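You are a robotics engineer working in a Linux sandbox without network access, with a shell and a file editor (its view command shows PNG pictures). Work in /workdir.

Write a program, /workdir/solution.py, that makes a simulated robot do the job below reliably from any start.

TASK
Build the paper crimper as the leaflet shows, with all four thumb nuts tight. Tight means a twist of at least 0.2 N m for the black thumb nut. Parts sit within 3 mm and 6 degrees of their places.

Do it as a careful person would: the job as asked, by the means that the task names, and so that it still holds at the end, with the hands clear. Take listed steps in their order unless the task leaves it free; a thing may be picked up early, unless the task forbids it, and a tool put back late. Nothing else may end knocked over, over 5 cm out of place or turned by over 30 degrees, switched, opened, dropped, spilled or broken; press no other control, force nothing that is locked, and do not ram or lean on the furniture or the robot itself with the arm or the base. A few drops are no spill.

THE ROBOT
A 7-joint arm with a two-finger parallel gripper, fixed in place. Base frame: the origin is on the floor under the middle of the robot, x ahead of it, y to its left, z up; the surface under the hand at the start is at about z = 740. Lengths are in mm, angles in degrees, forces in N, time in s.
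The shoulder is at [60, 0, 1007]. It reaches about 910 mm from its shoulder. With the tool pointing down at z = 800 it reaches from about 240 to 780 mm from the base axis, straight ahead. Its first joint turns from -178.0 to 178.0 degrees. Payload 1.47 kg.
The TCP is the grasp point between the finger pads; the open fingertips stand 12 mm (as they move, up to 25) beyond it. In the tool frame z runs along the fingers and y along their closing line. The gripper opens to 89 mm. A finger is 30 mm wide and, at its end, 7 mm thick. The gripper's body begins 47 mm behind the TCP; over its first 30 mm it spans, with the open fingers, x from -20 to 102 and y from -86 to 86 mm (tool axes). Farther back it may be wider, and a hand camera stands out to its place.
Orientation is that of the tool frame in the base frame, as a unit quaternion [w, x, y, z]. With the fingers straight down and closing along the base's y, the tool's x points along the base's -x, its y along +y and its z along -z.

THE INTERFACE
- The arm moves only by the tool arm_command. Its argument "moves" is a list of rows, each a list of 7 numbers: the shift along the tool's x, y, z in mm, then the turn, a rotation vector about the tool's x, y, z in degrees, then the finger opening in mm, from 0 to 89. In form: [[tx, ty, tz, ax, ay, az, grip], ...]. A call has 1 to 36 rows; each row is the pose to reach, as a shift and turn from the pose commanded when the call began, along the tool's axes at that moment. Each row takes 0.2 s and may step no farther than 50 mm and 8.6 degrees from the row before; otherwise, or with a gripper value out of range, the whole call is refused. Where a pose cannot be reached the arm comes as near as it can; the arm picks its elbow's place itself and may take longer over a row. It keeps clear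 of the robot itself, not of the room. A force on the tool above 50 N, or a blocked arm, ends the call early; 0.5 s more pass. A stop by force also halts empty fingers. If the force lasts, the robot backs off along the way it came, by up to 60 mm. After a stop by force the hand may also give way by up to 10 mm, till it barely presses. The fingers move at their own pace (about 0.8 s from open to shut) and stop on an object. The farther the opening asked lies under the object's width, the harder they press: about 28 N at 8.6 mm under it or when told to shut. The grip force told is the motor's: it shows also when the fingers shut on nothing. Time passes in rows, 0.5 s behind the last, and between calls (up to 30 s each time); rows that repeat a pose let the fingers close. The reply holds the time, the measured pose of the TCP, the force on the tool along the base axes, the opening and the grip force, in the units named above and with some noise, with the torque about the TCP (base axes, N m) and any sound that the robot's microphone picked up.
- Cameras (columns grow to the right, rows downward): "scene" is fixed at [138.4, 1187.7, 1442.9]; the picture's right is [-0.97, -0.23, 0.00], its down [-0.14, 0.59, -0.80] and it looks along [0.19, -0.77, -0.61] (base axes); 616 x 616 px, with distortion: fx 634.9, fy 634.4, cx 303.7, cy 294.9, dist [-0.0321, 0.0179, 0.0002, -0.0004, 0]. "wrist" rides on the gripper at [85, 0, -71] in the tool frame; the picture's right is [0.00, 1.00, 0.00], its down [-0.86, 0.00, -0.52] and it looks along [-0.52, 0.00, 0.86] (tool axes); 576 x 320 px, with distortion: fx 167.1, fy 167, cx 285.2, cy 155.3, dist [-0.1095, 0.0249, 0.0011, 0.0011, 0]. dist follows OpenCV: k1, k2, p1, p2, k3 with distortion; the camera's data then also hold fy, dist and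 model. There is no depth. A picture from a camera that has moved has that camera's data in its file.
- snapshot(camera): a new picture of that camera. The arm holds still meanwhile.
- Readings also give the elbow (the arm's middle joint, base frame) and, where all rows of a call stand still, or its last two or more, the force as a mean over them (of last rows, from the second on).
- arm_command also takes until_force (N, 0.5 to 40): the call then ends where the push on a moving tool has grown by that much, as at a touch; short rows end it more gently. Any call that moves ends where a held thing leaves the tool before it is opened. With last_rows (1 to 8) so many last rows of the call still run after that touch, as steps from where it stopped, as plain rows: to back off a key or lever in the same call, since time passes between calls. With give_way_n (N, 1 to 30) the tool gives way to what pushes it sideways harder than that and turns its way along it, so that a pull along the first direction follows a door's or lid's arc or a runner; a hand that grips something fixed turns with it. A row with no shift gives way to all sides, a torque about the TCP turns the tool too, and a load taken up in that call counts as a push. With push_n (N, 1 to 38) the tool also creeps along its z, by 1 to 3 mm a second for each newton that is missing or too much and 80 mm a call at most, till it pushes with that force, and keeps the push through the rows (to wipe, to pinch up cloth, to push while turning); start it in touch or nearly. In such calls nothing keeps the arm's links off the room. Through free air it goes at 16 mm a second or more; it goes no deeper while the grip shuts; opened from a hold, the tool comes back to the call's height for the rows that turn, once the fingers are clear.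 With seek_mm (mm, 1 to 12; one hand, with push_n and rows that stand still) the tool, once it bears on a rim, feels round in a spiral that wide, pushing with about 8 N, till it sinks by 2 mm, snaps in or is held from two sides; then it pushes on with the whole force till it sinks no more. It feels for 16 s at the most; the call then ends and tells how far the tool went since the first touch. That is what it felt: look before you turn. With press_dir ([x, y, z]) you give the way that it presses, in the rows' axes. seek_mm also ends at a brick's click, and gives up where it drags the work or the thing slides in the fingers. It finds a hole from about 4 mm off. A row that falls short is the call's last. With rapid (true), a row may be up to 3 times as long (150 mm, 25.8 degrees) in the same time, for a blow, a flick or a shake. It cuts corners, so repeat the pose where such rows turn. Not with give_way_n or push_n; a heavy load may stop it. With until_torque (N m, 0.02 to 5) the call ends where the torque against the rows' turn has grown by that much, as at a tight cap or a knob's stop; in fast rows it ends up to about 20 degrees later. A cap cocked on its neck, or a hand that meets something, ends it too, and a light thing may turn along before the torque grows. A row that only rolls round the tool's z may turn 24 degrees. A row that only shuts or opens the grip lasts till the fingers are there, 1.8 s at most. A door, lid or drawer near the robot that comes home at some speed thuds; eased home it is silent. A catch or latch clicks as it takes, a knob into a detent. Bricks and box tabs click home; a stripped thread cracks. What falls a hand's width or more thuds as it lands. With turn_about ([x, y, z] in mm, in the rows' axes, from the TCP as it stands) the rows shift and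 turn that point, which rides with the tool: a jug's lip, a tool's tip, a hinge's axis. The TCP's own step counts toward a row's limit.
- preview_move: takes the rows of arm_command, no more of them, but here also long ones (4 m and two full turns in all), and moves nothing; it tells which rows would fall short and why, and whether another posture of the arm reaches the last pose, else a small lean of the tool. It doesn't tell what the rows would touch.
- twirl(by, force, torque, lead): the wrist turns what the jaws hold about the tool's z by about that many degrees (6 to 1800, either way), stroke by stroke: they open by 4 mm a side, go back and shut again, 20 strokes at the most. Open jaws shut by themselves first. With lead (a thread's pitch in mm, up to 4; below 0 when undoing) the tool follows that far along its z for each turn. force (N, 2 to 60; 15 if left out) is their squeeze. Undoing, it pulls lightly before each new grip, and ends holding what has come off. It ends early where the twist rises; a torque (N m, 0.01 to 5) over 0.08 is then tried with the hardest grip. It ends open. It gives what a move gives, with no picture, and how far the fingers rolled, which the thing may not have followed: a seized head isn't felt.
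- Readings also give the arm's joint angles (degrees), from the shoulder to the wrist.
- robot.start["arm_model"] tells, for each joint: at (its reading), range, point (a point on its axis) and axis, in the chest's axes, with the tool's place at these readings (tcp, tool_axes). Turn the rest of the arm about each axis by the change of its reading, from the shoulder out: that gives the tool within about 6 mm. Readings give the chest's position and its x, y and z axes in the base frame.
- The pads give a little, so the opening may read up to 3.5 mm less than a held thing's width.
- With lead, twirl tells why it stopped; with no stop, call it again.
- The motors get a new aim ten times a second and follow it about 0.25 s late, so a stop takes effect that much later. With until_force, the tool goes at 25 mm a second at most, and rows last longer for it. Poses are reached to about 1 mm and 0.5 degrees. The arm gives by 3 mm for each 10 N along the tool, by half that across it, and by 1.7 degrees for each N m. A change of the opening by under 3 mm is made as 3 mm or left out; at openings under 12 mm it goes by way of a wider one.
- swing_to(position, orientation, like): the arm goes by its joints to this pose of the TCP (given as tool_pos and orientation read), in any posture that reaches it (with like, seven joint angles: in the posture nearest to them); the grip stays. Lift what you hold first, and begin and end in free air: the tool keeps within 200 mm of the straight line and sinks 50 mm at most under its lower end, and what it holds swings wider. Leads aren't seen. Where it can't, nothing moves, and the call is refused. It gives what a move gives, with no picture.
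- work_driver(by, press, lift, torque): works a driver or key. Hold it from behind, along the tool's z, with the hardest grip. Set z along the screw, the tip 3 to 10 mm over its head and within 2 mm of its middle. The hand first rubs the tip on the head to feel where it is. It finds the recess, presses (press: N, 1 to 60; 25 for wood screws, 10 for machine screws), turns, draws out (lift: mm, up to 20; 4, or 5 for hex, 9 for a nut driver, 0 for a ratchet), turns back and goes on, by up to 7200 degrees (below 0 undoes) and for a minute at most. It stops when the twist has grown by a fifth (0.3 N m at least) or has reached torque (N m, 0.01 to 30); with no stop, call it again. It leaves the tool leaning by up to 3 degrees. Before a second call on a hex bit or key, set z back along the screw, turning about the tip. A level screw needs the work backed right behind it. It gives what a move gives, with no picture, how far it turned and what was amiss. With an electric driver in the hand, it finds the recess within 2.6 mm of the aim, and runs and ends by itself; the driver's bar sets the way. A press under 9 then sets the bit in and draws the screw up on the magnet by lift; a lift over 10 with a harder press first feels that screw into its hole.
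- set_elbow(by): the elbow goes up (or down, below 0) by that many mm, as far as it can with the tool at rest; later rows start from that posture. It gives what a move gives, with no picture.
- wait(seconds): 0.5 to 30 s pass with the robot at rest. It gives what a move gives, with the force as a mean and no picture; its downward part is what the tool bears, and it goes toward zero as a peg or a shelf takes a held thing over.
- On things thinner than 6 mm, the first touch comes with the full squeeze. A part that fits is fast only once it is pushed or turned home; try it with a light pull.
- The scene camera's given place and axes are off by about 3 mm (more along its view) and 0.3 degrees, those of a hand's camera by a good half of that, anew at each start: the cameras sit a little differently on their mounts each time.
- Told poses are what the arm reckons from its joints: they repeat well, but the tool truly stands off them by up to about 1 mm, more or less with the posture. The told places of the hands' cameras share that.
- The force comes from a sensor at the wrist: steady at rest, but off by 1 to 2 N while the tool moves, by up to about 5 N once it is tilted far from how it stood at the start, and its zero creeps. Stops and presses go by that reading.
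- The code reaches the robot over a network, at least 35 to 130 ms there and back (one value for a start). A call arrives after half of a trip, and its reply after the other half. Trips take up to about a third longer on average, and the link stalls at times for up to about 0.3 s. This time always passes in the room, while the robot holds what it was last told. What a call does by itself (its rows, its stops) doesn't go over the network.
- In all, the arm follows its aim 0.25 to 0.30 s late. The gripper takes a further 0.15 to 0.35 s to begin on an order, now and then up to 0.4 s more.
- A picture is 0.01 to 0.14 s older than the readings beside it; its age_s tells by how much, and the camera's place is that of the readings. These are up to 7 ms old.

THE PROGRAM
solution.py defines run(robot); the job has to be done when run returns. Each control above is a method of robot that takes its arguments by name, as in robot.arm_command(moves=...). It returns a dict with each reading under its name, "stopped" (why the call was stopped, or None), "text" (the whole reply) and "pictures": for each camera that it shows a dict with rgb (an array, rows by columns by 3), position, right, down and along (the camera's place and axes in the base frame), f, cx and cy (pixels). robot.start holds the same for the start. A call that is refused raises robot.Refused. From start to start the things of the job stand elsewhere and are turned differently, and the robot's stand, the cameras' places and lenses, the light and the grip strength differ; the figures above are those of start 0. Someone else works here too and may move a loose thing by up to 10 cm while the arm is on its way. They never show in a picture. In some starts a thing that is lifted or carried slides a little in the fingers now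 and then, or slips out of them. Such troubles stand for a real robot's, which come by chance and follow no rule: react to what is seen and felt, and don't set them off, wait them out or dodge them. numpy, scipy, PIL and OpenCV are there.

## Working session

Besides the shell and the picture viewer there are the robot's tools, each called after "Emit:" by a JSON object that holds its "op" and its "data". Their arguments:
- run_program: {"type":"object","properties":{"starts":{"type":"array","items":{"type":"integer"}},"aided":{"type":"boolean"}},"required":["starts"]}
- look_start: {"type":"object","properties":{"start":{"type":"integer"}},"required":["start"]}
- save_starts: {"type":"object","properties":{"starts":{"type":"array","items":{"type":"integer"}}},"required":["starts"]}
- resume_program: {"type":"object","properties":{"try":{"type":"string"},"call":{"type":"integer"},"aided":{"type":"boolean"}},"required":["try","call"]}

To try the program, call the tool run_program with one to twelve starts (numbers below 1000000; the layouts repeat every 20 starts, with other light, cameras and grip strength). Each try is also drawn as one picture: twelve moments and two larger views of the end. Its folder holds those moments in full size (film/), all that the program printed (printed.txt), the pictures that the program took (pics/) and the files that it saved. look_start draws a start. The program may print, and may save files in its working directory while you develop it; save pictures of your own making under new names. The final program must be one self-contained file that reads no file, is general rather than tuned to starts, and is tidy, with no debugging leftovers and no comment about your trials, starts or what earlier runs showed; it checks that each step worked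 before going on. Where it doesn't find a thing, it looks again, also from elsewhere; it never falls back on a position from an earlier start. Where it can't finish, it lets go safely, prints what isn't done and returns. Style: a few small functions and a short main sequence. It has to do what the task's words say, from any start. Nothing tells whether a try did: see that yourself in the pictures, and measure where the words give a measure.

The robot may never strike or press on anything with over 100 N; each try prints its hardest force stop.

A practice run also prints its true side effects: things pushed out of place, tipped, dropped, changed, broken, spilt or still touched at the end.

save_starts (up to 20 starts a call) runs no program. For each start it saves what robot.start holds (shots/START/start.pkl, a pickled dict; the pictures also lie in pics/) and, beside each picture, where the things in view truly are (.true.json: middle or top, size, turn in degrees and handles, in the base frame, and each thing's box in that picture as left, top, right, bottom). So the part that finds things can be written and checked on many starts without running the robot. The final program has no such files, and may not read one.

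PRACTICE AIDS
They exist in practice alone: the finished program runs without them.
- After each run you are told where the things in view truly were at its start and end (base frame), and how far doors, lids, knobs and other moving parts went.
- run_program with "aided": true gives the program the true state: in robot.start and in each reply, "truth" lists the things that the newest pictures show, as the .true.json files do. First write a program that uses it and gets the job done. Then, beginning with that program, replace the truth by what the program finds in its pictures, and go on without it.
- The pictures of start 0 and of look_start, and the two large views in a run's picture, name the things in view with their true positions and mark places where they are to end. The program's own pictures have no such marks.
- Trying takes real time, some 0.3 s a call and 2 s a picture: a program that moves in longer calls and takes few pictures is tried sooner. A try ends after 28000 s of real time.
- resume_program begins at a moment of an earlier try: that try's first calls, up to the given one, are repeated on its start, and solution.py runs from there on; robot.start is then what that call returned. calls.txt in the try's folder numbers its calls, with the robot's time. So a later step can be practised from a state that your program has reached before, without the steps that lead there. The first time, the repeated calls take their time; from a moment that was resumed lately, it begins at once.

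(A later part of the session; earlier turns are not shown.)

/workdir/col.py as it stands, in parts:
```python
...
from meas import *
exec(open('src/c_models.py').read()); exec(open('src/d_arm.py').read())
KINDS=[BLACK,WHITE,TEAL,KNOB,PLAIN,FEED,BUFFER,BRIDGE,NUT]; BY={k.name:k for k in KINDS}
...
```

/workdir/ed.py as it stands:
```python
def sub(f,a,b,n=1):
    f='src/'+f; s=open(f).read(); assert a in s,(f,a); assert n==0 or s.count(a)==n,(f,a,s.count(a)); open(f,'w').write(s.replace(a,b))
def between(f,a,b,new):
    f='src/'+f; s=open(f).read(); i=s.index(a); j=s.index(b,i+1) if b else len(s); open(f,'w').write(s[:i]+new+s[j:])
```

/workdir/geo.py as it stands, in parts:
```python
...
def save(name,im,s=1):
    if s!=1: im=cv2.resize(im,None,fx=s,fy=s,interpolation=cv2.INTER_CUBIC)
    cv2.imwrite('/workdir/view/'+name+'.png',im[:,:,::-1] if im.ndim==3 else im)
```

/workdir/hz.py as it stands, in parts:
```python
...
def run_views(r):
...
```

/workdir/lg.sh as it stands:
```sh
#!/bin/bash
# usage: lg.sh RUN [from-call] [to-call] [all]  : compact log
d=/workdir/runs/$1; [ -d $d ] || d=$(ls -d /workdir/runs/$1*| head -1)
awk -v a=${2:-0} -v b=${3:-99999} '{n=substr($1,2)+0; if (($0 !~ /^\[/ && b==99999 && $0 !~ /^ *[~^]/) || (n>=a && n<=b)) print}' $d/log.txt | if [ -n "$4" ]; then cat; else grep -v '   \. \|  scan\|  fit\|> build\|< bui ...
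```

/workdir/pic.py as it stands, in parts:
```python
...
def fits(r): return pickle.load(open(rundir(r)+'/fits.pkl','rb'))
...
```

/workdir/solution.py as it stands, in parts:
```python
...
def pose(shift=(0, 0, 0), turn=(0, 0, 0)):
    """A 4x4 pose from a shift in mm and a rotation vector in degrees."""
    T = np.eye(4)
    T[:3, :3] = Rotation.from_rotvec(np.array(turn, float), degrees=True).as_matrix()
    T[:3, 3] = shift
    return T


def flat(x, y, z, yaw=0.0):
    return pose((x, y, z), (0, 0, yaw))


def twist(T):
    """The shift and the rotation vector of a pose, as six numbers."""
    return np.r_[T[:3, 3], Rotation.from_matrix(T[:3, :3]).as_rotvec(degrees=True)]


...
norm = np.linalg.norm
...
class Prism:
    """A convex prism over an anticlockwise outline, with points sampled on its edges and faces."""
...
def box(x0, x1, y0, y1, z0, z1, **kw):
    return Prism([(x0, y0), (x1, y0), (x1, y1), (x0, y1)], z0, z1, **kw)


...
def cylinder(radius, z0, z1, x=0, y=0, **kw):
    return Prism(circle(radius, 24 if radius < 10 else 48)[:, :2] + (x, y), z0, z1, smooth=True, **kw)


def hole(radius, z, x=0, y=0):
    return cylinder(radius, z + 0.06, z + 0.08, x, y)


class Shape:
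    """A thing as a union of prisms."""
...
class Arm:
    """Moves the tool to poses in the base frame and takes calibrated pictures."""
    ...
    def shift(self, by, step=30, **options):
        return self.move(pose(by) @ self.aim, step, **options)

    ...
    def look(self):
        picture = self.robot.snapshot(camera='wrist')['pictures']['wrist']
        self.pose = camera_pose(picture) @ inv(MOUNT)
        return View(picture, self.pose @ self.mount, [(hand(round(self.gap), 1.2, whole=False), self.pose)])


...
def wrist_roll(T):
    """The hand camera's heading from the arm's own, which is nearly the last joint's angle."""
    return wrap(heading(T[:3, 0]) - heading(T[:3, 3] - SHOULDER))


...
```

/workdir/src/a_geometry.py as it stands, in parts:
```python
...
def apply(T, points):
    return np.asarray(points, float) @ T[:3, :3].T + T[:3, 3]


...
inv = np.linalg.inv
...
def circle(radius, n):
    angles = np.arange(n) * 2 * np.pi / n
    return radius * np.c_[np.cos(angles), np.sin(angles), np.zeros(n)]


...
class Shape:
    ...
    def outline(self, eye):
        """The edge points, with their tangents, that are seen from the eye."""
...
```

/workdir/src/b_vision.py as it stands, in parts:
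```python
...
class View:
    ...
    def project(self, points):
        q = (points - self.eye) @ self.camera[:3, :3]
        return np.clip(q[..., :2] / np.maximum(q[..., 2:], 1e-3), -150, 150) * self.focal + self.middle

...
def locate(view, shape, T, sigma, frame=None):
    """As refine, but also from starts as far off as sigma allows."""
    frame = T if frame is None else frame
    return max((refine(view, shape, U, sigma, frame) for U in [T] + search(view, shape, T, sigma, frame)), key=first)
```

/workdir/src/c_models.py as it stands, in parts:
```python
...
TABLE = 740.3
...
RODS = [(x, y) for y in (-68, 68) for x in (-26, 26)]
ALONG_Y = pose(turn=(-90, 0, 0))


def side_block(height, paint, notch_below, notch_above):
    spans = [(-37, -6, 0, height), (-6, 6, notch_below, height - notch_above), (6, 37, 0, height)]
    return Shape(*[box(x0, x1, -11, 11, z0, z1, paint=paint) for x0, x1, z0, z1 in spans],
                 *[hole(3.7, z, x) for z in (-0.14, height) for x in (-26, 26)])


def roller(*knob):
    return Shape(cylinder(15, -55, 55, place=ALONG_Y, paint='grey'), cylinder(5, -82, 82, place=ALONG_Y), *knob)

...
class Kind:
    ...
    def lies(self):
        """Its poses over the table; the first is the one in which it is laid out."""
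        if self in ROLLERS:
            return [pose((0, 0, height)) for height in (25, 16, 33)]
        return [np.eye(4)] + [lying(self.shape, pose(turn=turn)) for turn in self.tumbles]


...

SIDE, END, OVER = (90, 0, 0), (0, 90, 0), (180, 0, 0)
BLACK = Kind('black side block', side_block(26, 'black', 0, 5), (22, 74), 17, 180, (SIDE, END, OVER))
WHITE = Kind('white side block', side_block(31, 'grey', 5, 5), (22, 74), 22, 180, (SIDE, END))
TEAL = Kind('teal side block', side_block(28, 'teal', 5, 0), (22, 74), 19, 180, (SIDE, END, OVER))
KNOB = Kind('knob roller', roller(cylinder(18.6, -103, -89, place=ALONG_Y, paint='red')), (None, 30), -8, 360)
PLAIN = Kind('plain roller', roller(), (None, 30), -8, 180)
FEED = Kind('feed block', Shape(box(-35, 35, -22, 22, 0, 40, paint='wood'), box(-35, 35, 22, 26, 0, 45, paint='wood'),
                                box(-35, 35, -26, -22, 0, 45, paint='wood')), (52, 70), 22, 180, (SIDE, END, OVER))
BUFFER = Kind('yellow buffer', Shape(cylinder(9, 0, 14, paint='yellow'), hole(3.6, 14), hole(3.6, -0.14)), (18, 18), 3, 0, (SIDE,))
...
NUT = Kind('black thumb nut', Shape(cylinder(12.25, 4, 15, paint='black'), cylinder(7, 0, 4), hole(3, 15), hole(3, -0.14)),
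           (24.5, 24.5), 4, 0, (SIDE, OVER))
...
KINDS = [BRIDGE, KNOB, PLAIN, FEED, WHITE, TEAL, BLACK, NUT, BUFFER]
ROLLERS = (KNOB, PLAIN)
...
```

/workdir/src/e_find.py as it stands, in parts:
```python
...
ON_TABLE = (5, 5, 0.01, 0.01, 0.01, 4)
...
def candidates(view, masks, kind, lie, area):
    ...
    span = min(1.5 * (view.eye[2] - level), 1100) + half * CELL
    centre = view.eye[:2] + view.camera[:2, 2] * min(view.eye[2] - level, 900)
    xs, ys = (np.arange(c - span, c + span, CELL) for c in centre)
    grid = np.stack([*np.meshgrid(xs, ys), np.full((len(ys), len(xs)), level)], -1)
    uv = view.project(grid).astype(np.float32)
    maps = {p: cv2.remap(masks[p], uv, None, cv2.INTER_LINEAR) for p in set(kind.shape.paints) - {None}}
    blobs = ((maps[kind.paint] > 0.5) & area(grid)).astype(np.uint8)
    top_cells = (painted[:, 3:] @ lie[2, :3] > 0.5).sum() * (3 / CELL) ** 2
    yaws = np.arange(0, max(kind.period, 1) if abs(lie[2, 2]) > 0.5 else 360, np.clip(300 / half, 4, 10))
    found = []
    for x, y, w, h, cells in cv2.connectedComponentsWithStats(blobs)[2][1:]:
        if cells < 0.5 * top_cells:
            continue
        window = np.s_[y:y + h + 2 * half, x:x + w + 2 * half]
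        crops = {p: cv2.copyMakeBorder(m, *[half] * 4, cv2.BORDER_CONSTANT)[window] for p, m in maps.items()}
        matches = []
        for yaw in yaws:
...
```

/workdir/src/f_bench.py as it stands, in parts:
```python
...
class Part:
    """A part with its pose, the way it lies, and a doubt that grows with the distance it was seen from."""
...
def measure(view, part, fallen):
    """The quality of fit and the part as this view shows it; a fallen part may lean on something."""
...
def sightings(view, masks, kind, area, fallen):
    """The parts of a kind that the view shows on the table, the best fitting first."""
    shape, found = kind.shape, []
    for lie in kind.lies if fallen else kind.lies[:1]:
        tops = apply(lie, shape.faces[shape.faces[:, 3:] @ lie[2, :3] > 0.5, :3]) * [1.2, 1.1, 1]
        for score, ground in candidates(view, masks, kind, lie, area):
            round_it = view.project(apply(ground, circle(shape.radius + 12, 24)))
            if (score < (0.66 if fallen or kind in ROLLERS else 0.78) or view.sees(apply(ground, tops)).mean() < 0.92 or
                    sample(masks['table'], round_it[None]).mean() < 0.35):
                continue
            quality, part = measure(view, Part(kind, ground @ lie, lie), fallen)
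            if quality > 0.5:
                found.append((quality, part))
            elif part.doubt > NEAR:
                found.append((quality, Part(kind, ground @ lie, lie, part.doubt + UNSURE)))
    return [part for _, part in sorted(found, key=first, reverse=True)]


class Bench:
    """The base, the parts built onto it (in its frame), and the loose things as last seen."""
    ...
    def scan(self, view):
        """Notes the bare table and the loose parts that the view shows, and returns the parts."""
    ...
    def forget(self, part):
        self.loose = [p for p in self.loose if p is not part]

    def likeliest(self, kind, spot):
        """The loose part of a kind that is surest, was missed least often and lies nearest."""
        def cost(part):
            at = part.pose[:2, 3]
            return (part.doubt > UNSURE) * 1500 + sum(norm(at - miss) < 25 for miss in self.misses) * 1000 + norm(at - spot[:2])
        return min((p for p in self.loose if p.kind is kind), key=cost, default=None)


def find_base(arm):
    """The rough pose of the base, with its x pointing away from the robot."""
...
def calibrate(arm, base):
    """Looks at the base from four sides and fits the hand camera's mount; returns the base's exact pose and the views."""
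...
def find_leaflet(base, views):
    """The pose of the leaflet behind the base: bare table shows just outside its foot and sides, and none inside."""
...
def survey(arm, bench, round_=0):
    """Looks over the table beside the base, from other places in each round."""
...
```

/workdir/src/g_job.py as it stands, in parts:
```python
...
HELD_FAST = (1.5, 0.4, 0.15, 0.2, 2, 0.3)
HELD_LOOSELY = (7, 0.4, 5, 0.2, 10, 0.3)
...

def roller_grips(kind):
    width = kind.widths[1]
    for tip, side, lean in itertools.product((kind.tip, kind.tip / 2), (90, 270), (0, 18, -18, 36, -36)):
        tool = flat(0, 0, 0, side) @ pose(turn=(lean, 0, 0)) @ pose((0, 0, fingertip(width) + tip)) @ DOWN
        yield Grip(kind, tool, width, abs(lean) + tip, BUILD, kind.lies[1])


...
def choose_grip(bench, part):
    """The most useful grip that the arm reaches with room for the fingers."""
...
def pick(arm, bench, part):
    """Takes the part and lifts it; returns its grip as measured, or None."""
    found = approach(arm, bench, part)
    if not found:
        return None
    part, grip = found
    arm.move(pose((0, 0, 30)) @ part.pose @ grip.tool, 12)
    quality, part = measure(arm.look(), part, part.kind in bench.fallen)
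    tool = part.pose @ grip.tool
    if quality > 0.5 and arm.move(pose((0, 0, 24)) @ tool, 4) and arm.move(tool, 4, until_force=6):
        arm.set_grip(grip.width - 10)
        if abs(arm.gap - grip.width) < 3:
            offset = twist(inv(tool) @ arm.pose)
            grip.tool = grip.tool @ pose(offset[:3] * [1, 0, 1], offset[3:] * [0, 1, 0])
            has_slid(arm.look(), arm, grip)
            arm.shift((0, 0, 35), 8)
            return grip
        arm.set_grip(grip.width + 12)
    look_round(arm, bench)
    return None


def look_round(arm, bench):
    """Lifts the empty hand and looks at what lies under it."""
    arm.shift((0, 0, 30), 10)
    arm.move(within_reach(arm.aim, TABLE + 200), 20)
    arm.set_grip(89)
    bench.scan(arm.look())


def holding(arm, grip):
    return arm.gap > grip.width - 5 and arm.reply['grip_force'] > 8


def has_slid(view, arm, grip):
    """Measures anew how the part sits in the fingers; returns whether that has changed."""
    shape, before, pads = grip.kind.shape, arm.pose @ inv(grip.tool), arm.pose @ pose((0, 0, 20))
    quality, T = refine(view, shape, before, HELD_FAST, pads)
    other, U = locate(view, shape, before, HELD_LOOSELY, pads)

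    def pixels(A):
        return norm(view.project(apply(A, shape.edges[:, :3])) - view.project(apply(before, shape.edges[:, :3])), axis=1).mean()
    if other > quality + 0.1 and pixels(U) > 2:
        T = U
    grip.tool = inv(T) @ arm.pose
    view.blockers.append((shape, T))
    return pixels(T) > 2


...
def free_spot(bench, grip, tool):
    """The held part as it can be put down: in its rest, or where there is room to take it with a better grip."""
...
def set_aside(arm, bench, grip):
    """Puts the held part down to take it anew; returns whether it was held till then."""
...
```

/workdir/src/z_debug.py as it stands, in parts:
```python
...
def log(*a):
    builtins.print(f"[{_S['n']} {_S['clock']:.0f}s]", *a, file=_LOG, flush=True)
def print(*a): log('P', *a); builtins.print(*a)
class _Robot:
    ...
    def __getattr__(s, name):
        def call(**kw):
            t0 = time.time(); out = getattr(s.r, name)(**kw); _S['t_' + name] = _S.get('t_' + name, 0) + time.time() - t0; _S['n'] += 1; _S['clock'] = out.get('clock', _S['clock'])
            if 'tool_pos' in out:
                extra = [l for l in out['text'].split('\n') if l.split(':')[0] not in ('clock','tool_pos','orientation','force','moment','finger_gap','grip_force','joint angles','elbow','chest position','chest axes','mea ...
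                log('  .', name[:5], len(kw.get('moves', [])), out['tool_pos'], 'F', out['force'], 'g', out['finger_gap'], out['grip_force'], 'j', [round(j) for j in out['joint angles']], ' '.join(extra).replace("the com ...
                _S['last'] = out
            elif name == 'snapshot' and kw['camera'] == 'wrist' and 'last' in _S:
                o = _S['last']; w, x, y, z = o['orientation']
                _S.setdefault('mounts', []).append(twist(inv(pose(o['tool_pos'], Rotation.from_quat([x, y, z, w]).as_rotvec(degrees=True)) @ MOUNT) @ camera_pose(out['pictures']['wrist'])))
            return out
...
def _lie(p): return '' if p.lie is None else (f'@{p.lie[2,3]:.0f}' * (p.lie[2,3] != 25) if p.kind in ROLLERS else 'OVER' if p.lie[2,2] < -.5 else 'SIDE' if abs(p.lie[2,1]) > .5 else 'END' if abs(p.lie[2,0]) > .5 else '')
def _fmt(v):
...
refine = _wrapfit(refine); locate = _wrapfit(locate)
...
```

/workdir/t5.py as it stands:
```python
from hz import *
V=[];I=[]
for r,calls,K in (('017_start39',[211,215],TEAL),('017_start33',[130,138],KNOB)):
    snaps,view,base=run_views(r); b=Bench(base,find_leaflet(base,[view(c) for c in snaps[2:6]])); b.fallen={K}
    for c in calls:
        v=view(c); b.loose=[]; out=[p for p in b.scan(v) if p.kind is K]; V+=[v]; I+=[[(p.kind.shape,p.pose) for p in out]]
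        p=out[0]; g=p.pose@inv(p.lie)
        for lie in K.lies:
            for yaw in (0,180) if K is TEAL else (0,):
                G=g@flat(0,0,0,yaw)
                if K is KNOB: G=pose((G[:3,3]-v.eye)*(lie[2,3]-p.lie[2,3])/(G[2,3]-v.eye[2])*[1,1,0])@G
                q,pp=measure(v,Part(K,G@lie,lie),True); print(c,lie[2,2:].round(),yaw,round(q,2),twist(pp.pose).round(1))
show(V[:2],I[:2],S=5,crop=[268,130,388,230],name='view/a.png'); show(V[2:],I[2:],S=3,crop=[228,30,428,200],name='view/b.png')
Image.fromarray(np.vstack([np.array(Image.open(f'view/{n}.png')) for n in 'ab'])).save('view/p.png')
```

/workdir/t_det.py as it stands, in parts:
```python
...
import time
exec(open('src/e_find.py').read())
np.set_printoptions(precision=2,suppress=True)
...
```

View /workdir/view/p.png

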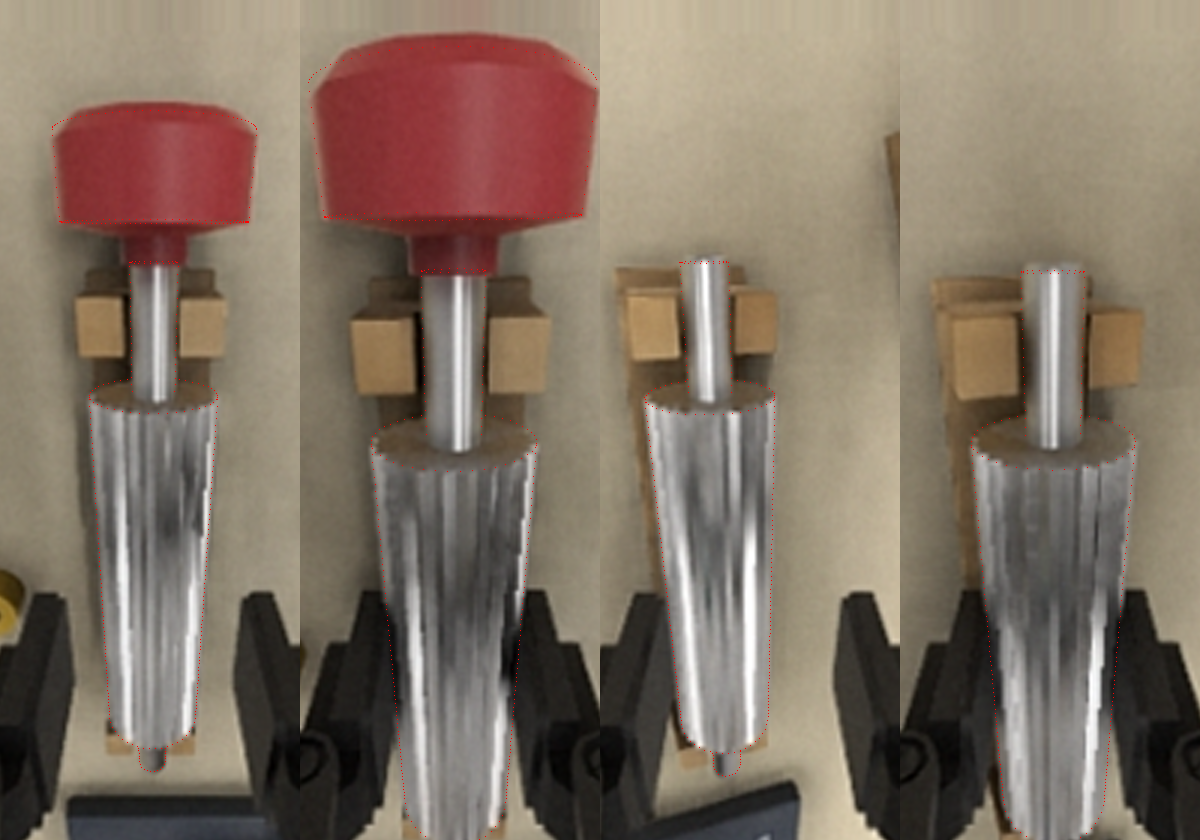

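```bash
cd /workdir && python3 - <<'E'
from ed import *
between('c_models.py','def side_block','def roller','''def side_block(height, paint, notch_below, notch_above):
    below, above = 5.2 * notch_below, height - 5.2 * notch_above
    half = [(37, 0), (37, height), *[(5.7, height)] * notch_above, (3, above), (3, below), *[(5.7, 0)] * notch_below]
    return Shape(*[Prism(half, -11, 11, place=flat(0, 0, 0, yaw) @ pose(turn=SIDE), paint=paint) for yaw in (0, 180)],
                 box(-3, 3, -11, 11, below, above, paint=paint), *[hole(3.7, z, x) for z in (-0.14, height) for x in (-26, 26)])


''')
sub('c_models.py',"SIDE, END, OVER = (90, 0, 0), (0, 90, 0), (180, 0, 0)\n","")
sub('c_models.py',"ALONG_Y = pose(turn=(-90, 0, 0))\n","ALONG_Y = pose(turn=(-90, 0, 0))\nSIDE, END, OVER = (90, 0, 0), (0, 90, 0), (180, 0, 0)\n")
sub('c_models.py',"'black', 0, 5)","'black', False, True)");sub('c_models.py',"'grey', 5, 5)","'grey', True, True)");sub('c_models.py',"'teal', 5, 0)","'teal', True, False)")
sub('c_models.py',"cylinder(18.6, -103, -89, place=ALONG_Y, paint='red')","cylinder(18.3, -103, -89, place=ALONG_Y, paint='red')")
sub('f_bench.py','''            quality, part = measure(view, Part(kind, ground @ lie, lie), fallen)
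''','''            ways = [ground @ flat(0, 0, 0, yaw) @ lie for yaw in ((0, 180) if abs(lie[2, 2]) < 0.5 else (0,))]
            quality, part = max((measure(view, Part(kind, T, lie), fallen) for T in ways), key=first)
''')
sub('e_find.py',"if abs(lie[2, 2]) > 0.5 else 360","if abs(lie[2, 2]) > 0.5 else 180")
sub('g_job.py',"def has_slid(view, arm, grip):","def has_slid(view, arm, grip, sigma=HELD_FAST):")
sub('g_job.py',"refine(view, shape, before, HELD_FAST, pads)","refine(view, shape, before, sigma, pads)")
sub('g_job.py',"            has_slid(arm.look(), arm, grip)\n            arm.shift((0, 0, 35), 8)","            has_slid(arm.look(), arm, grip, HELD_LOOSELY if part.kind in bench.fallen and part.kind in ROLLERS else HELD_FAST)\n            arm.shift((0, 0, 35), 8)")
E
cat > src/x_tumble.py <<'E'

SIGN = 1
def run2(robot):
    global SIGN
    arm = Arm(robot)
    base, views = calibrate(arm, find_base(arm)); bench = Bench(base, find_leaflet(base, views)); survey(arm, bench)
    for kind in TEST:
        log('> build', kind.name); bench.fallen.add(kind); at = base[:3, 3]
        for SIGN in (-1, 1):
            for attempt in range(6):
                part = bench.likeliest(kind, at)
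                if part is None: survey(arm, bench, attempt); continue
                at = part.pose[:3, 3]
                if SIGN < 0 and part.lie[2, 2] < (-.5 if OVER in kind.tumbles else .5): break
                if SIGN > 0 and part.lie[2, 2] > .5: break
                grip = pick(arm, bench, part)
                if grip is None: continue
                if holding(arm, grip) and set_aside(arm, bench, grip): at = bench.loose[-1].pose[:3, 3]
                look_round(arm, bench); part = bench.likeliest(kind, at)
                tr = [t for t in _S.get('truth') or [] if t['name'] == kind.name and norm(np.array(t['centre']) - at) < 90]
                log('P', 'saw', part and _lie(part), 'true', [(t['tilt'], t['centre'][2]) for t in tr])
_run = run2
TEST = [BLACK, TEAL, NUT, BUFFER, WHITE, FEED]
E
python3 - <<'E'
s=open('/workdir/src/z_debug.py').read()
s=s.replace("            if 'tool_pos' in out:","            if out.get('truth'): _S['truth'] = out['truth']['things'] if isinstance(out['truth'], dict) else out['truth']\n            if 'tool_pos' in out:")
open('/workdir/src/z_debug.py','w').write(s)
E
cat > mkt.sh <<'E'
cd /workdir; bash mk.sh dbg src/x_tumble.py
sed -i 's/if turned\[2, 2\] > lie\[2, 2\] + 0.5 and/if SIGN * (turned[2, 2] - lie[2, 2]) > 0.5 and/; s/plain = upright and width/plain = SIGN > 0 and upright and width/' solution.py; grep -c SIGN solution.py
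E
bash mkt.sh; python3 t5.py | head -16 | grep "11\.\]"; python3 - <<'E'
from hz import *
snaps,view,base=run_views('017_start39'); b=Bench(base,find_leaflet(base,[view(c) for c in snaps[2:6]]))
for c in snaps[6:14]: b.scan(view(c))
print(len(b.loose), len(b.spots), (b.bare>.99).sum())
b.fallen={TEAL}; p=[p for p in b.scan(view(215)) if p.kind is TEAL][0]; t=time.time()
g=choose_grip(b,p); print(g.use,g.lean,twist(p.pose@g.tool),wrist_roll(p.pose@g.tool),time.time()-t); b.forget(p)
s=free_spot(b,g,p.pose@g.tool); print(twist(s.pose),twist(s.pose@g.tool),wrist_roll(s.pose@g.tool),time.time()-t)
E
```

```text
7
211 [ 0. 11.] 0 0.98 [508.8 148.4 751.3  68.7  70.2  70.2]
211 [ 0. 11.] 180 0.96 [536.7 148.9 751.3  69.9 -68.4 -68.4]
215 [ 0. 11.] 0 0.99 [535.7 148.  751.3  69.5 -68.9 -68.9]
215 [ 0. 11.] 180 0.91 [507.7 147.7 751.3  69.   69.7  69.7]
23 311 26
1 55 [ 512.94  147.74  765.53 -159.44   -0.75  -83.  ] -17.52926340824868 0.14394521713256836
[ 430.71  174.32  740.38    0.      0.   -150.  ] [ 437.83  162.    763.18 -135.93   78.48   42.86] -83.2075529400084 0.4830033779144287
```

Emit:
{"op": "run_program", "data": {"starts": [9], "aided": true}}

```text
start 9: the program ran to its end; ended at 32 s after 19 calls; force stops 0; side effects: none; picture: runs/019_start9/film.png
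truly, at the start (base frame, mm): black side block middle [387.0, 291.0, 753.0], turned -179.0 degrees; black side block middle [422.0, -303.0, 753.0], turned 34.0 degrees; white side block middle [537.0, 548.0, 755.0], turned 70.0 degrees; white side block middle [421.0, -68.0, 755.0], turned -104.0 degrees; teal side block middle [452.0, 488.0, 754.0], turned 159.0 degrees; teal side block middle [478.0, -129.0, 754.0], turned -90.0 degrees; knob roller middle [584.0, -111.0, 765.0], turned -90.0 degrees; plain roller middle [586.0, 400.0, 765.0], turned -90.0 degrees; crimper bridge middle [362.0, 157.0, 744.0], turned -88.0 degrees; yellow buffer middle [417.0, 376.0, 747.0], turned 137.0 degrees; yellow buffer middle [396.0, 426.0, 747.0], turned -110.0 degrees; yellow buffer middle [354.0, -25.0, 747.0], turned -8.0 degrees; yellow buffer middle [678.0, 12.0, 747.0], turned -102.0 degrees; feed block middle [362.0, 580.0, 762.0], turned 104.0 degrees; feed block middle [570.0, -289.0, 762.0], turned 140.0 degrees; black thumb nut middle [672.0, 170.0, 747.0], turned 150.0 degrees
truly, at the end (base frame, mm): black side block middle [387.0, 291.0, 753.0], turned -179.0 degrees; black side block middle [422.0, -303.0, 753.0], turned 34.0 degrees; white side block middle [537.0, 548.0, 755.0], turned 70.0 degrees; white side block middle [421.0, -68.0, 755.0], turned -104.0 degrees; teal side block middle [452.0, 488.0, 754.0], turned 159.0 degrees; teal side block middle [478.0, -129.0, 754.0], turned -90.0 degrees; knob roller middle [584.0, -111.0, 765.0], turned -90.0 degrees; plain roller middle [586.0, 400.0, 765.0], turned -90.0 degrees; crimper bridge middle [362.0, 157.0, 744.0], turned -88.0 degrees; yellow buffer middle [417.0, 376.0, 747.0], turned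 137.0 degrees; yellow buffer middle [396.0, 426.0, 747.0], turned -110.0 degrees; yellow buffer middle [354.0, -25.0, 747.0], turned -8.0 degrees; yellow buffer middle [678.0, 12.0, 747.0], turned -102.0 degrees; feed block middle [362.0, 580.0, 762.0], turned 104.0 degrees; feed block middle [570.0, -289.0, 762.0], turned 140.0 degrees; black thumb nut middle [672.0, 170.0, 747.0], turned 150.0 degrees
EXC TypeError("can't multiply sequence by non-int of type 'numpy.bool'")
```

```bash
cd /workdir && grep -v "^\[" runs/019_start9/log.txt | tail -8; grep -n "_lie(p)" src/z_debug.py | cut -c1-250
```

```text
  File "solution.py", line 1167, in _scan2
    t = time.time(); out = _scan(self, view, *a, **k); log('  scan', ' '.join(f"{p.kind.name.split()[0][:3]}{p.kind.name[-3:]}({p.pose[0,3]:.0f},{p.pose[1,3]:.0f}){_lie(p)}{'?'*(p.doubt>1000)}" for p in out), f'{time.time()-t:.1f}s'); return out
                                                                     ~~~~~~~~^^^^^^^^^^^^^^^^^^^^^^^^^^^^^^^^^^^^^^^^^^^^^^^^^^^^^^^^^^^^^^^^^^^^^^^^^^^^^^^^^^^^^^^^^^^^^^^^^^^^^^^^^^^^^^^^^^^^^^^^^^^^^^^^^^
  File "solution.py", line 1167, in <genexpr>
    t = time.time(); out = _scan(self, view, *a, **k); log('  scan', ' '.join(f"{p.kind.name.split()[0][:3]}{p.kind.name[-3:]}({p.pose[0,3]:.0f},{p.pose[1,3]:.0f}){_lie(p)}{'?'*(p.doubt>1000)}" for p in out), f'{time.time()-t:.1f}s'); return out
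                                                                                                                                                                             ~~~^^~~~~~~~~~~~~~
TypeError: can't multiply sequence by non-int of type 'numpy.bool'

25:def _lie(p): return '' if p.lie is None else (f'@{p.lie[2,3]:.0f}' * (p.lie[2,3] != 25) if p.kind in ROLLERS else 'OVER' if p.lie[2,2] < -.5 else 'SIDE' if abs(p.lie[2,1]) > .5 else 'END' if abs(p.lie[2,0]) > .5 else '')
44:    t = time.time(); out = _scan(self, view, *a, **k); log('  scan', ' '.join(f"{p.kind.name.split()[0][:3]}{p.kind.name[-3:]}({p.pose[0,3]:.0f},{p.pose[1,3]:.0f}){_lie(p)}{'?'*(p.doubt>1000)}" for p in out), f'{time.time()-t:.1f}s'); return out
```

```bash
cd /workdir && sed -i "s/'?'\*(p.doubt>1000)/'?'*int(p.doubt>1000)/; s/\* (p.lie\[2,3\] != 25)/* int(p.lie[2,3] != 25)/" src/z_debug.py && bash mkt.sh && python3 - <<'E'
import hz
snaps,view,base=hz.run_views('017_start39')
import solution as S
S._S['last']={'finger_gap':30}
b=S.Bench(base,S.find_leaflet(base,[view(c) for c in snaps[2:6]])); b.fallen={S.TEAL}
for c in snaps[6:8]: b.scan(view(c))
p=[p for p in b.scan(view(215)) if p.kind is S.TEAL][0]; g=S.choose_grip(b,p); print(S._fmt(p),S._fmt(g)); S.free_spot(b,g,p.pose@g.tool)
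E
tail -2 log.txt
```

```text
7
teal side block(535.7,148.0,751.3 y-89.5 t90.0)SIDE teal side block(-0.0,14.2,22.8 y90.0 t35.0) w74 l55 TURN
[0 0s] > free_spot  teal side block(-0.0,14.2,22.8 y90.0 t35.0) w74 l55 TURN (512.9,147.7,765.5 y0.5 t55.0)
[0 0s] < free_spot teal side block(430.6,149.3,740.4 y-90.0 t0.0) 
```

Emit:
{"op": "run_program", "data": {"starts": [9], "aided": true}}

```text
start 9: the program ran to its end; ended at 1044 s after 470 calls; force stops 0; side effects: none; picture: runs/020_start9/film.png
truly, at the start (base frame, mm): black side block middle [387.0, 291.0, 753.0], turned -179.0 degrees; black side block middle [422.0, -303.0, 753.0], turned 34.0 degrees; white side block middle [537.0, 548.0, 755.0], turned 70.0 degrees; white side block middle [421.0, -68.0, 755.0], turned -104.0 degrees; teal side block middle [452.0, 488.0, 754.0], turned 159.0 degrees; teal side block middle [478.0, -129.0, 754.0], turned -90.0 degrees; knob roller middle [584.0, -111.0, 765.0], turned -90.0 degrees; plain roller middle [586.0, 400.0, 765.0], turned -90.0 degrees; crimper bridge middle [362.0, 157.0, 744.0], turned -88.0 degrees; yellow buffer middle [417.0, 376.0, 747.0], turned 137.0 degrees; yellow buffer middle [396.0, 426.0, 747.0], turned -110.0 degrees; yellow buffer middle [354.0, -25.0, 747.0], turned -8.0 degrees; yellow buffer middle [678.0, 12.0, 747.0], turned -102.0 degrees; feed block middle [362.0, 580.0, 762.0], turned 104.0 degrees; feed block middle [570.0, -289.0, 762.0], turned 140.0 degrees; black thumb nut middle [672.0, 170.0, 747.0], turned 150.0 degrees
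truly, at the end (base frame, mm): black side block middle [480.0, -225.0, 753.0], turned -150.0 degrees; black side block middle [422.0, -303.0, 753.0], turned 34.0 degrees; white side block middle [537.0, 548.0, 755.0], turned 70.0 degrees; white side block middle [442.0, -105.0, 751.0], turned 148.0 degrees; teal side block middle [452.0, 488.0, 754.0], turned 159.0 degrees; teal side block middle [381.0, -350.0, 754.0], turned 60.0 degrees; knob roller middle [584.0, -111.0, 765.0], turned -90.0 degrees; plain roller middle [586.0, 400.0, 765.0], turned -90.0 degrees; crimper bridge middle [362.0, 157.0, 744.0], turned -88.0 degrees; yellow buffer middle [417.0, 376.0, 747.0], turned 137.0 degrees; yellow buffer middle [396.0, 426.0, 747.0], turned -110.0 degrees; yellow buffer middle [354.0, -25.0, 747.0], turned -8.0 degrees; yellow buffer middle [381.0, 325.0, 747.0], turned -113.0 degrees; feed block middle [362.0, 580.0, 762.0], turned 104.0 degrees; feed block middle [606.0, -350.0, 766.0], turned -120.0 degrees; black thumb nut middle [481.0, 324.0, 752.0], turned -104.0 degrees
```

```bash
cd /workdir && python3 sm.py 020 | sed 's/|/\n|/g' | cut -c1-1100
```

```text
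020_start9 469 calls 1044s real 1045  SURVEY 
| 43:blab TURN55@53 aside look <66 saw SIDE true [(90, 751.0)]> SIDE TURN55@80 aside look <92 saw OVER true [(179, 754.0)]> OVER TURN55@103 aside SLID@108['[ 0.3 0 0 0 -0.8 0 ] q=0.30', '[ 1.2 0.3 1.8 0 -0.7 0.1] q=0.72'] look <116 saw SIDE true [(90, 751.0), (0, 753.0)]> SIDE TURN55@130 aside look <142 saw true [(0, 753.0)]> 
| 142:teab TURN55@154 aside look <166 saw SIDE true [(90, 751.0)]> SIDE TURN55@176 aside look <188 saw OVER true [(180, 754.0)]> OVER TURN55@199 aside look <211 saw SIDE true [(90, 751.0)]> SIDE TURN55@228 aside look <241 saw true [(0, 754.0)]> 
| 241:blan TURN55@253 aside look <265 saw SIDE true [(90, 752.0)]> SIDE TURN55@275 aside look <286 saw OVER true [(180, 747.0)]> OVER TURN55@304 aside look <315 saw true [(90, 752.0)]> 
| 315:yelb TURN55@326 aside look <337 saw SIDE true [(0, 747.0), (90, 748.0)]> SIDE TURN55@347 aside look <358 saw true [(0, 747.0), (0, 747.0)]> 
| 358:whib LEFT@369 TURN55@369 look <373 saw END true [(90, 751.0)]> END MISS@377 SIDE MOVE0@387 aside look <398 saw SIDE true [(90, 751.0)]> SIDE MISS@414 SIDE SLID@428['[ 0.9 0 0 0 0.4 0 ] q=0.24', '[-4.7 -0.1 12.3 0 22.1 0 ] q=0.50'] TURN55@429 aside SLID@432['[ 0.9 -0.1 0 0. -0.8 0 ] q=0.46', '[-1.7 0.1 7.6 0 3.2 0 ] q=0.72'] look <440 saw true [(90, 751.0)]> 
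| 440:feeb TURN55@451 aside look <462 saw OVER true [(90, 766.0)]> OVER MISS@469
```

```bash
cd /workdir && cat > t7.py <<'E'
from hz import *
r=sys.argv[1]; snaps,view,base=run_views(r); F=fits(r); tiles=[]; S=3
for a in sys.argv[2:]:
    c,name,x,y=a.split(','); c=int(c); c=max(s for s in snaps if s<=c); v=view(c); K=next(k for k in KINDS if name in k.name)
    fs=[f for f in F if f['n']==c and f['name']==K.name and norm(f['T'][:2,3]-(int(x),int(y)))<60]
    lie=lambda T:'UP' if T[2,2]>.7 else 'OVER' if T[2,2]<-.7 else 'END' if abs(T[2,0])>.7 else 'SIDE'
    print(c,K.name,' '.join(f"{lie(f['T'])}{'' if f['sigma'] is ON_TABLE or f['sigma']==ON_TABLE else '~'}:{f['q']:.2f}" for f in fs))
    u=v.project(np.array([int(x),int(y),755.])).astype(int); im=cv2.resize(v.rgb.clip(0,255).astype(np.uint8),None,fx=S,fy=S,interpolation=cv2.INTER_CUBIC)
    if fs:
        T=max(fs,key=lambda f:f['q']-.1*(f['sigma']!=ON_TABLE))['T']
        for w in v.project(apply(T,K.shape.outline(apply(inv(T),v.eye))[0])): cv2.circle(im,tuple(np.round((w+.5)*S-.5).astype(int).tolist()),0,(255,0,0),-1)
    im=np.pad(im,((150,150),(150,150),(0,0)))[u[1]*S:u[1]*S+300,u[0]*S:u[0]*S+300].copy(); cv2.putText(im,str(c),(3,14),0,.5,(255,0,255),1); tiles.append(im)
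while len(tiles)%4: tiles.append(0*tiles[0])
Image.fromarray(np.vstack([np.hstack(tiles[i:i+4]) for i in range(0,len(tiles),4)])).save('view/p.png')
E
W=170 ./lg.sh 020 253 470 | grep "pick\|free_spot" | grep -v "> free" | sed 's/black thumb//; s/t[0-9.]*)/)/' | cut -c1-90 | grep -v "< pick"
```

```text
[253 549s] < free_spot  nut(487.3,322.2,752.5 y75.0 )SIDE 
[265 572s] > pick  nut(484.7,321.2,752.5 y-103.7 )SIDE
[275 594s] < free_spot  nut(479.4,324.7,755.4 y-90.0 )OVER 
[286 624s] > pick  nut(477.9,323.8,755.4 y0.1 )OVER
[304 674s] < free_spot  nut(488.6,322.2,752.5 y-105.0 )SIDE 
[315 693s] > pick yellow buffer(677.7,12.2,740.3 y0.1 )
[326 714s] < free_spot yellow buffer(372.4,299.5,749.3 y0.0 )END 
[337 734s] > pick yellow buffer(370.8,300.4,749.3 y89.7 )SIDE
[347 758s] < free_spot yellow buffer(379.4,324.5,740.4 y90.0 ) 
[358 775s] > pick white(421.1,-68.3,740.3 y165.8 )
[373 810s] > pick white(441.1,-53.8,779.2 y-50.5 )END
[377 826s] > pick white(407.3,-37.5,751.3 y142.6 )SIDE
[387 849s] < free_spot white(416.6,-133.2,751.3 y120.0 )SIDE 
[398 867s] > pick white(445.0,-116.7,749.3 y-62.1 )SIDE
[414 915s] > pick white(445.5,-116.5,751.0 y-59.8 )SIDE
[429 954s] < free_spot white(430.1,-125.4,740.4 y60.0 ) 
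[440 973s] > pick feed block(569.1,-289.1,740.3 y49.3 )
[451 998s] < free_spot feed block(594.1,-369.6,766.3 y150.0 )SIDE 
[462 1019s] > pick feed block(602.9,-356.2,781.0 y150.2 )OVER
```

```bash
cd /workdir && python3 t7.py 020 286,nut,480,324 315,nut,481,324 368,white,421,-68 373,white,420,-45 377,white,420,-45 398,white,430,-125 404,white,435,-120 414,white,435,-120 425,white,435,-120 428,white,435,-120 440,white,442,-105 462,feed,606,-350
```

```text
286 black thumb nut UP:0.59 UP~:0.61 UP~:0.61 SIDE:0.44 SIDE~:0.51 SIDE~:0.54 SIDE:0.54 SIDE~:0.49 SIDE~:0.53 OVER:0.92 OVER~:0.92 OVER~:0.91
315 black thumb nut UP:0.61 UP~:0.66 UP~:0.70 SIDE:0.50 SIDE~:0.55 SIDE~:0.58 SIDE:0.55 SIDE~:0.56 SIDE~:0.56 OVER:0.49 OVER~:0.53 OVER~:0.53
368 white side block UP~:0.98 UP~:0.99
373 white side block UP:0.33 UP~:0.33 UP~:0.33 SIDE:1.00 SIDE~:1.00 SIDE~:1.00 SIDE:1.00 SIDE~:1.00 SIDE~:1.00 END:0.66 END~:0.86 END~:0.86 END:0.46 END~:0.58 END~:0.57
377 white side block UP:0.25 UP~:0.26 UP~:0.25 SIDE:0.40 SIDE~:0.71 SIDE~:0.97 SIDE:0.40 SIDE~:0.71 SIDE~:0.97 END:0.50 END~:0.50 END~:0.49 END:0.50 END~:0.50 END~:0.51 END:0.42 END~:0.46 END~:0.51
398 white side block UP:0.43 UP~:0.43 UP~:0.43 SIDE:0.40 SIDE~:0.66 SIDE~:0.93 SIDE:0.40 SIDE~:0.66 SIDE~:0.93 END:0.36 END~:0.35 END~:0.37 END:0.36 END~:0.35 END~:0.37
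401 white side block UP:0.32 UP~:0.34 UP~:0.34 SIDE:0.53 SIDE~:0.85 SIDE~:0.85 SIDE:0.53 SIDE~:0.85 SIDE~:0.86
414 white side block UP:0.31 UP~:0.40 UP~:0.39 SIDE:0.85 SIDE~:1.00 SIDE~:0.99 SIDE:0.85 SIDE~:1.00 SIDE~:1.00 END:0.67 END~:0.67 END~:0.67 END:0.67 END~:0.67 END~:0.67
424 white side block END:0.47 END~:0.62 END~:0.63
428 white side block END~:0.24 END~:0.50
440 white side block 
462 feed block UP:0.39 UP~:0.55 UP~:0.56 SIDE:0.32 SIDE~:0.33 SIDE~:0.34 SIDE:0.31 SIDE~:0.31 SIDE~:0.33 END:0.24 END~:0.25 END~:0.26 END:0.29 END~:0.30 END~:0.31 OVER:0.37 OVER~:0.72 OVER~:0.72
```

View /workdir/view/p.png

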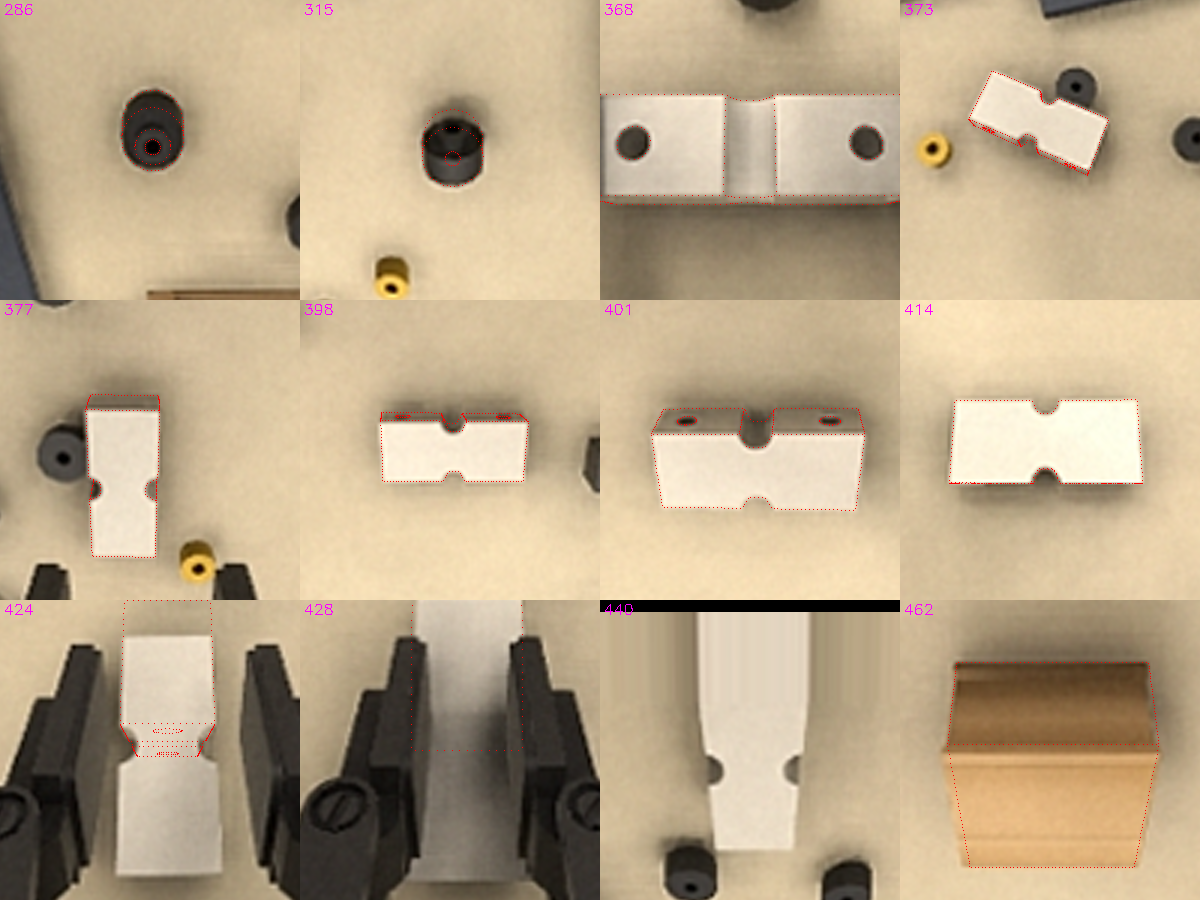

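```bash
cd /workdir && python3 - <<'E'
from hz import *
snaps,view,base=run_views('020'); F=fits('020')
print([s for s in snaps if s>440])
for f in F:
    if f['n']==398 and 'white' in f['name'] and abs(f['T'][2,1])>.7: print(twist(f['T0']).round(1),twist(f['T']).round(1),round(f['q'],2))
T=flat(606,-350,TABLE,150)@FEED.lies[1]
vs=[view(c) for c in (446,450,462,466,469)]; I=[]
for v in vs[2:]:
    q,U=max((locate(v,FEED.shape,flat(606,-350,TABLE,y)@FEED.lies[1],ON_TABLE,flat(606,-350,TABLE,y)) for y in (150,-30)),key=first); print(q,twist(U)); I.append([(FEED.shape,U)])
tiles=[]
for v,it,p in zip(vs,[[],[]]+I,[(569,-289,765)]*2+[(606,-350,765)]*3):
    S=4; u=v.project(np.array(p,float)).astype(int); im=cv2.resize(v.rgb.clip(0,255).astype(np.uint8),None,fx=S,fy=S,interpolation=cv2.INTER_CUBIC)
    for sh,U in it:
        for w in v.project(apply(U,sh.outline(apply(inv(U),v.eye))[0])): cv2.circle(im,tuple(np.round((w+.5)*S-.5).astype(int).tolist()),1,(255,0,0),-1)
    tiles.append(np.pad(im,((200,200),(200,200),(0,0)))[u[1]*S:u[1]*S+400,u[0]*S:u[0]*S+400])
tiles.append(0*tiles[0])
Image.fromarray(np.vstack([np.hstack(tiles[:3]),np.hstack(tiles[3:])])).save('view/p.png')
import collections
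Q=collections.defaultdict(list)
for r in sorted(glob.glob('runs/01[67]*')):
    F=fits(r[5:])
    for i,f in enumerate(F):
        if f['frame'] is not None and F[i-1]['frame'] is None and F[i-1]['T'][2,3]<770 and F[i-1]['name']==f['name']: Q[f['name']].append(round(float(F[i-1]['q']),2))
for k,v in Q.items(): print(k,sorted(v)[:6],np.median(v))
E
```

```text
[444, 446, 450, 454, 462, 466, 469]
[ 402.3 -138.   751.3   54.5   88.4   88.4] [ 414.8 -131.8  751.3   56.5   86.2   86.2] 0.4
[ 414.8 -131.8  751.3   56.5   86.2   86.2] [ 416.  -131.7  751.    59.5   89.8   87.2] 0.66
[ 416.  -131.7  751.    59.5   89.8   87.2] [ 417.2 -131.9  750.8   61.    93.4   89.1] 0.93
[ 430.  -124.1  751.3   79.9  -49.3  -49.3] [ 443.2 -119.4  751.3   78.8  -51.7  -51.7] 0.4
[ 443.2 -119.4  751.3   78.8  -51.7  -51.7] [ 444.  -118.4  749.2   78.   -46.9  -53.2] 0.66
[ 444.  -118.4  749.2   78.   -46.9  -53.2] [ 445.  -116.7  749.3   79.2  -42.4  -53.6] 0.93
[ 554.7 -125.5  751.3   68.5   70.5   70.5] [ 566.8 -125.1  751.3   73.2   62.9   62.9] 0.43
[ 566.8 -125.1  751.3   73.2   62.9   62.9] [ 567.1 -125.2  750.3   73.2   63.3   61.5] 0.39
[ 567.1 -125.2  750.3   73.2   63.3   61.5] [ 567.1 -125.4  749.8   73.1   63.5   61.2] 0.36
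[ 585.7 -124.6  751.3   70.1  -68.1  -68.1] [ 597.  -126.2  751.3   72.7  -63.7  -63.7] 0.41
[ 597.  -126.2  751.3   72.7  -63.7  -63.7] [ 596.8 -125.8  751.7   74.   -65.1  -62.9] 0.47
[ 596.8 -125.8  751.7   74.   -65.1  -62.9] [ 596.8 -125.9  751.4   74.7  -65.3  -62.9] 0.47
[338.7 104.5 751.3  68.5  70.5  70.5] [351.3 105.9 751.3  66.9  72.8  72.8] 0.34
[351.3 105.9 751.3  66.9  72.8  72.8] [351.3 105.9 751.7  68.5  74.2  71.7] 0.35
[351.3 105.9 751.7  68.5  74.2  71.7] [351.2 106.  751.7  68.7  74.5  71.6] 0.34
[369.7 105.4 751.3  70.1 -68.1 -68.1] [382.3 108.  751.3  70.9 -66.8 -66.8] 0.37
[382.3 108.  751.3  70.9 -66.8 -66.8] [382.2 108.2 751.   70.1 -65.7 -67.6] 0.32
[382.2 108.2 751.   70.1 -65.7 -67.6] [382.1 108.5 750.9  69.9 -64.3 -68.3] 0.34
0.8909472 [ 594.71 -369.19  766.3    29.33  110.58  110.58]
0.659771 [ 594.22 -369.03  766.3    29.51  110.45  110.45]
0.74268645 [ 593.91 -369.44  766.3    29.3   110.6   110.6 ]
black side block [0.86, 0.86, 0.88, 0.9, 0.91, 0.93] 0.945
knob roller [0.61, 0.61, 0.61, 0.61, 0.63, 0.63] 0.63
white side block [0.74, 0.76, 0.78, 0.78, 0.78, 0.79] 0.83
plain roller [0.68, 0.7, 0.71, 0.75, 0.75] 0.71
teal side block [0.86, 0.93, 0.94, 0.94, 0.94, 0.94] 0.955
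feed block [0.6, 0.7, 0.72, 0.72, 0.76, 0.79] 0.74
yellow buffer [0.95, 0.95, 0.98, 0.99, 0.99, 0.99] 1.0
crimper bridge [0.77, 0.8, 0.82] 0.8
black thumb nut [0.88, 0.88, 0.89, 0.89, 0.9, 0.91] 0.9299999999999999
```

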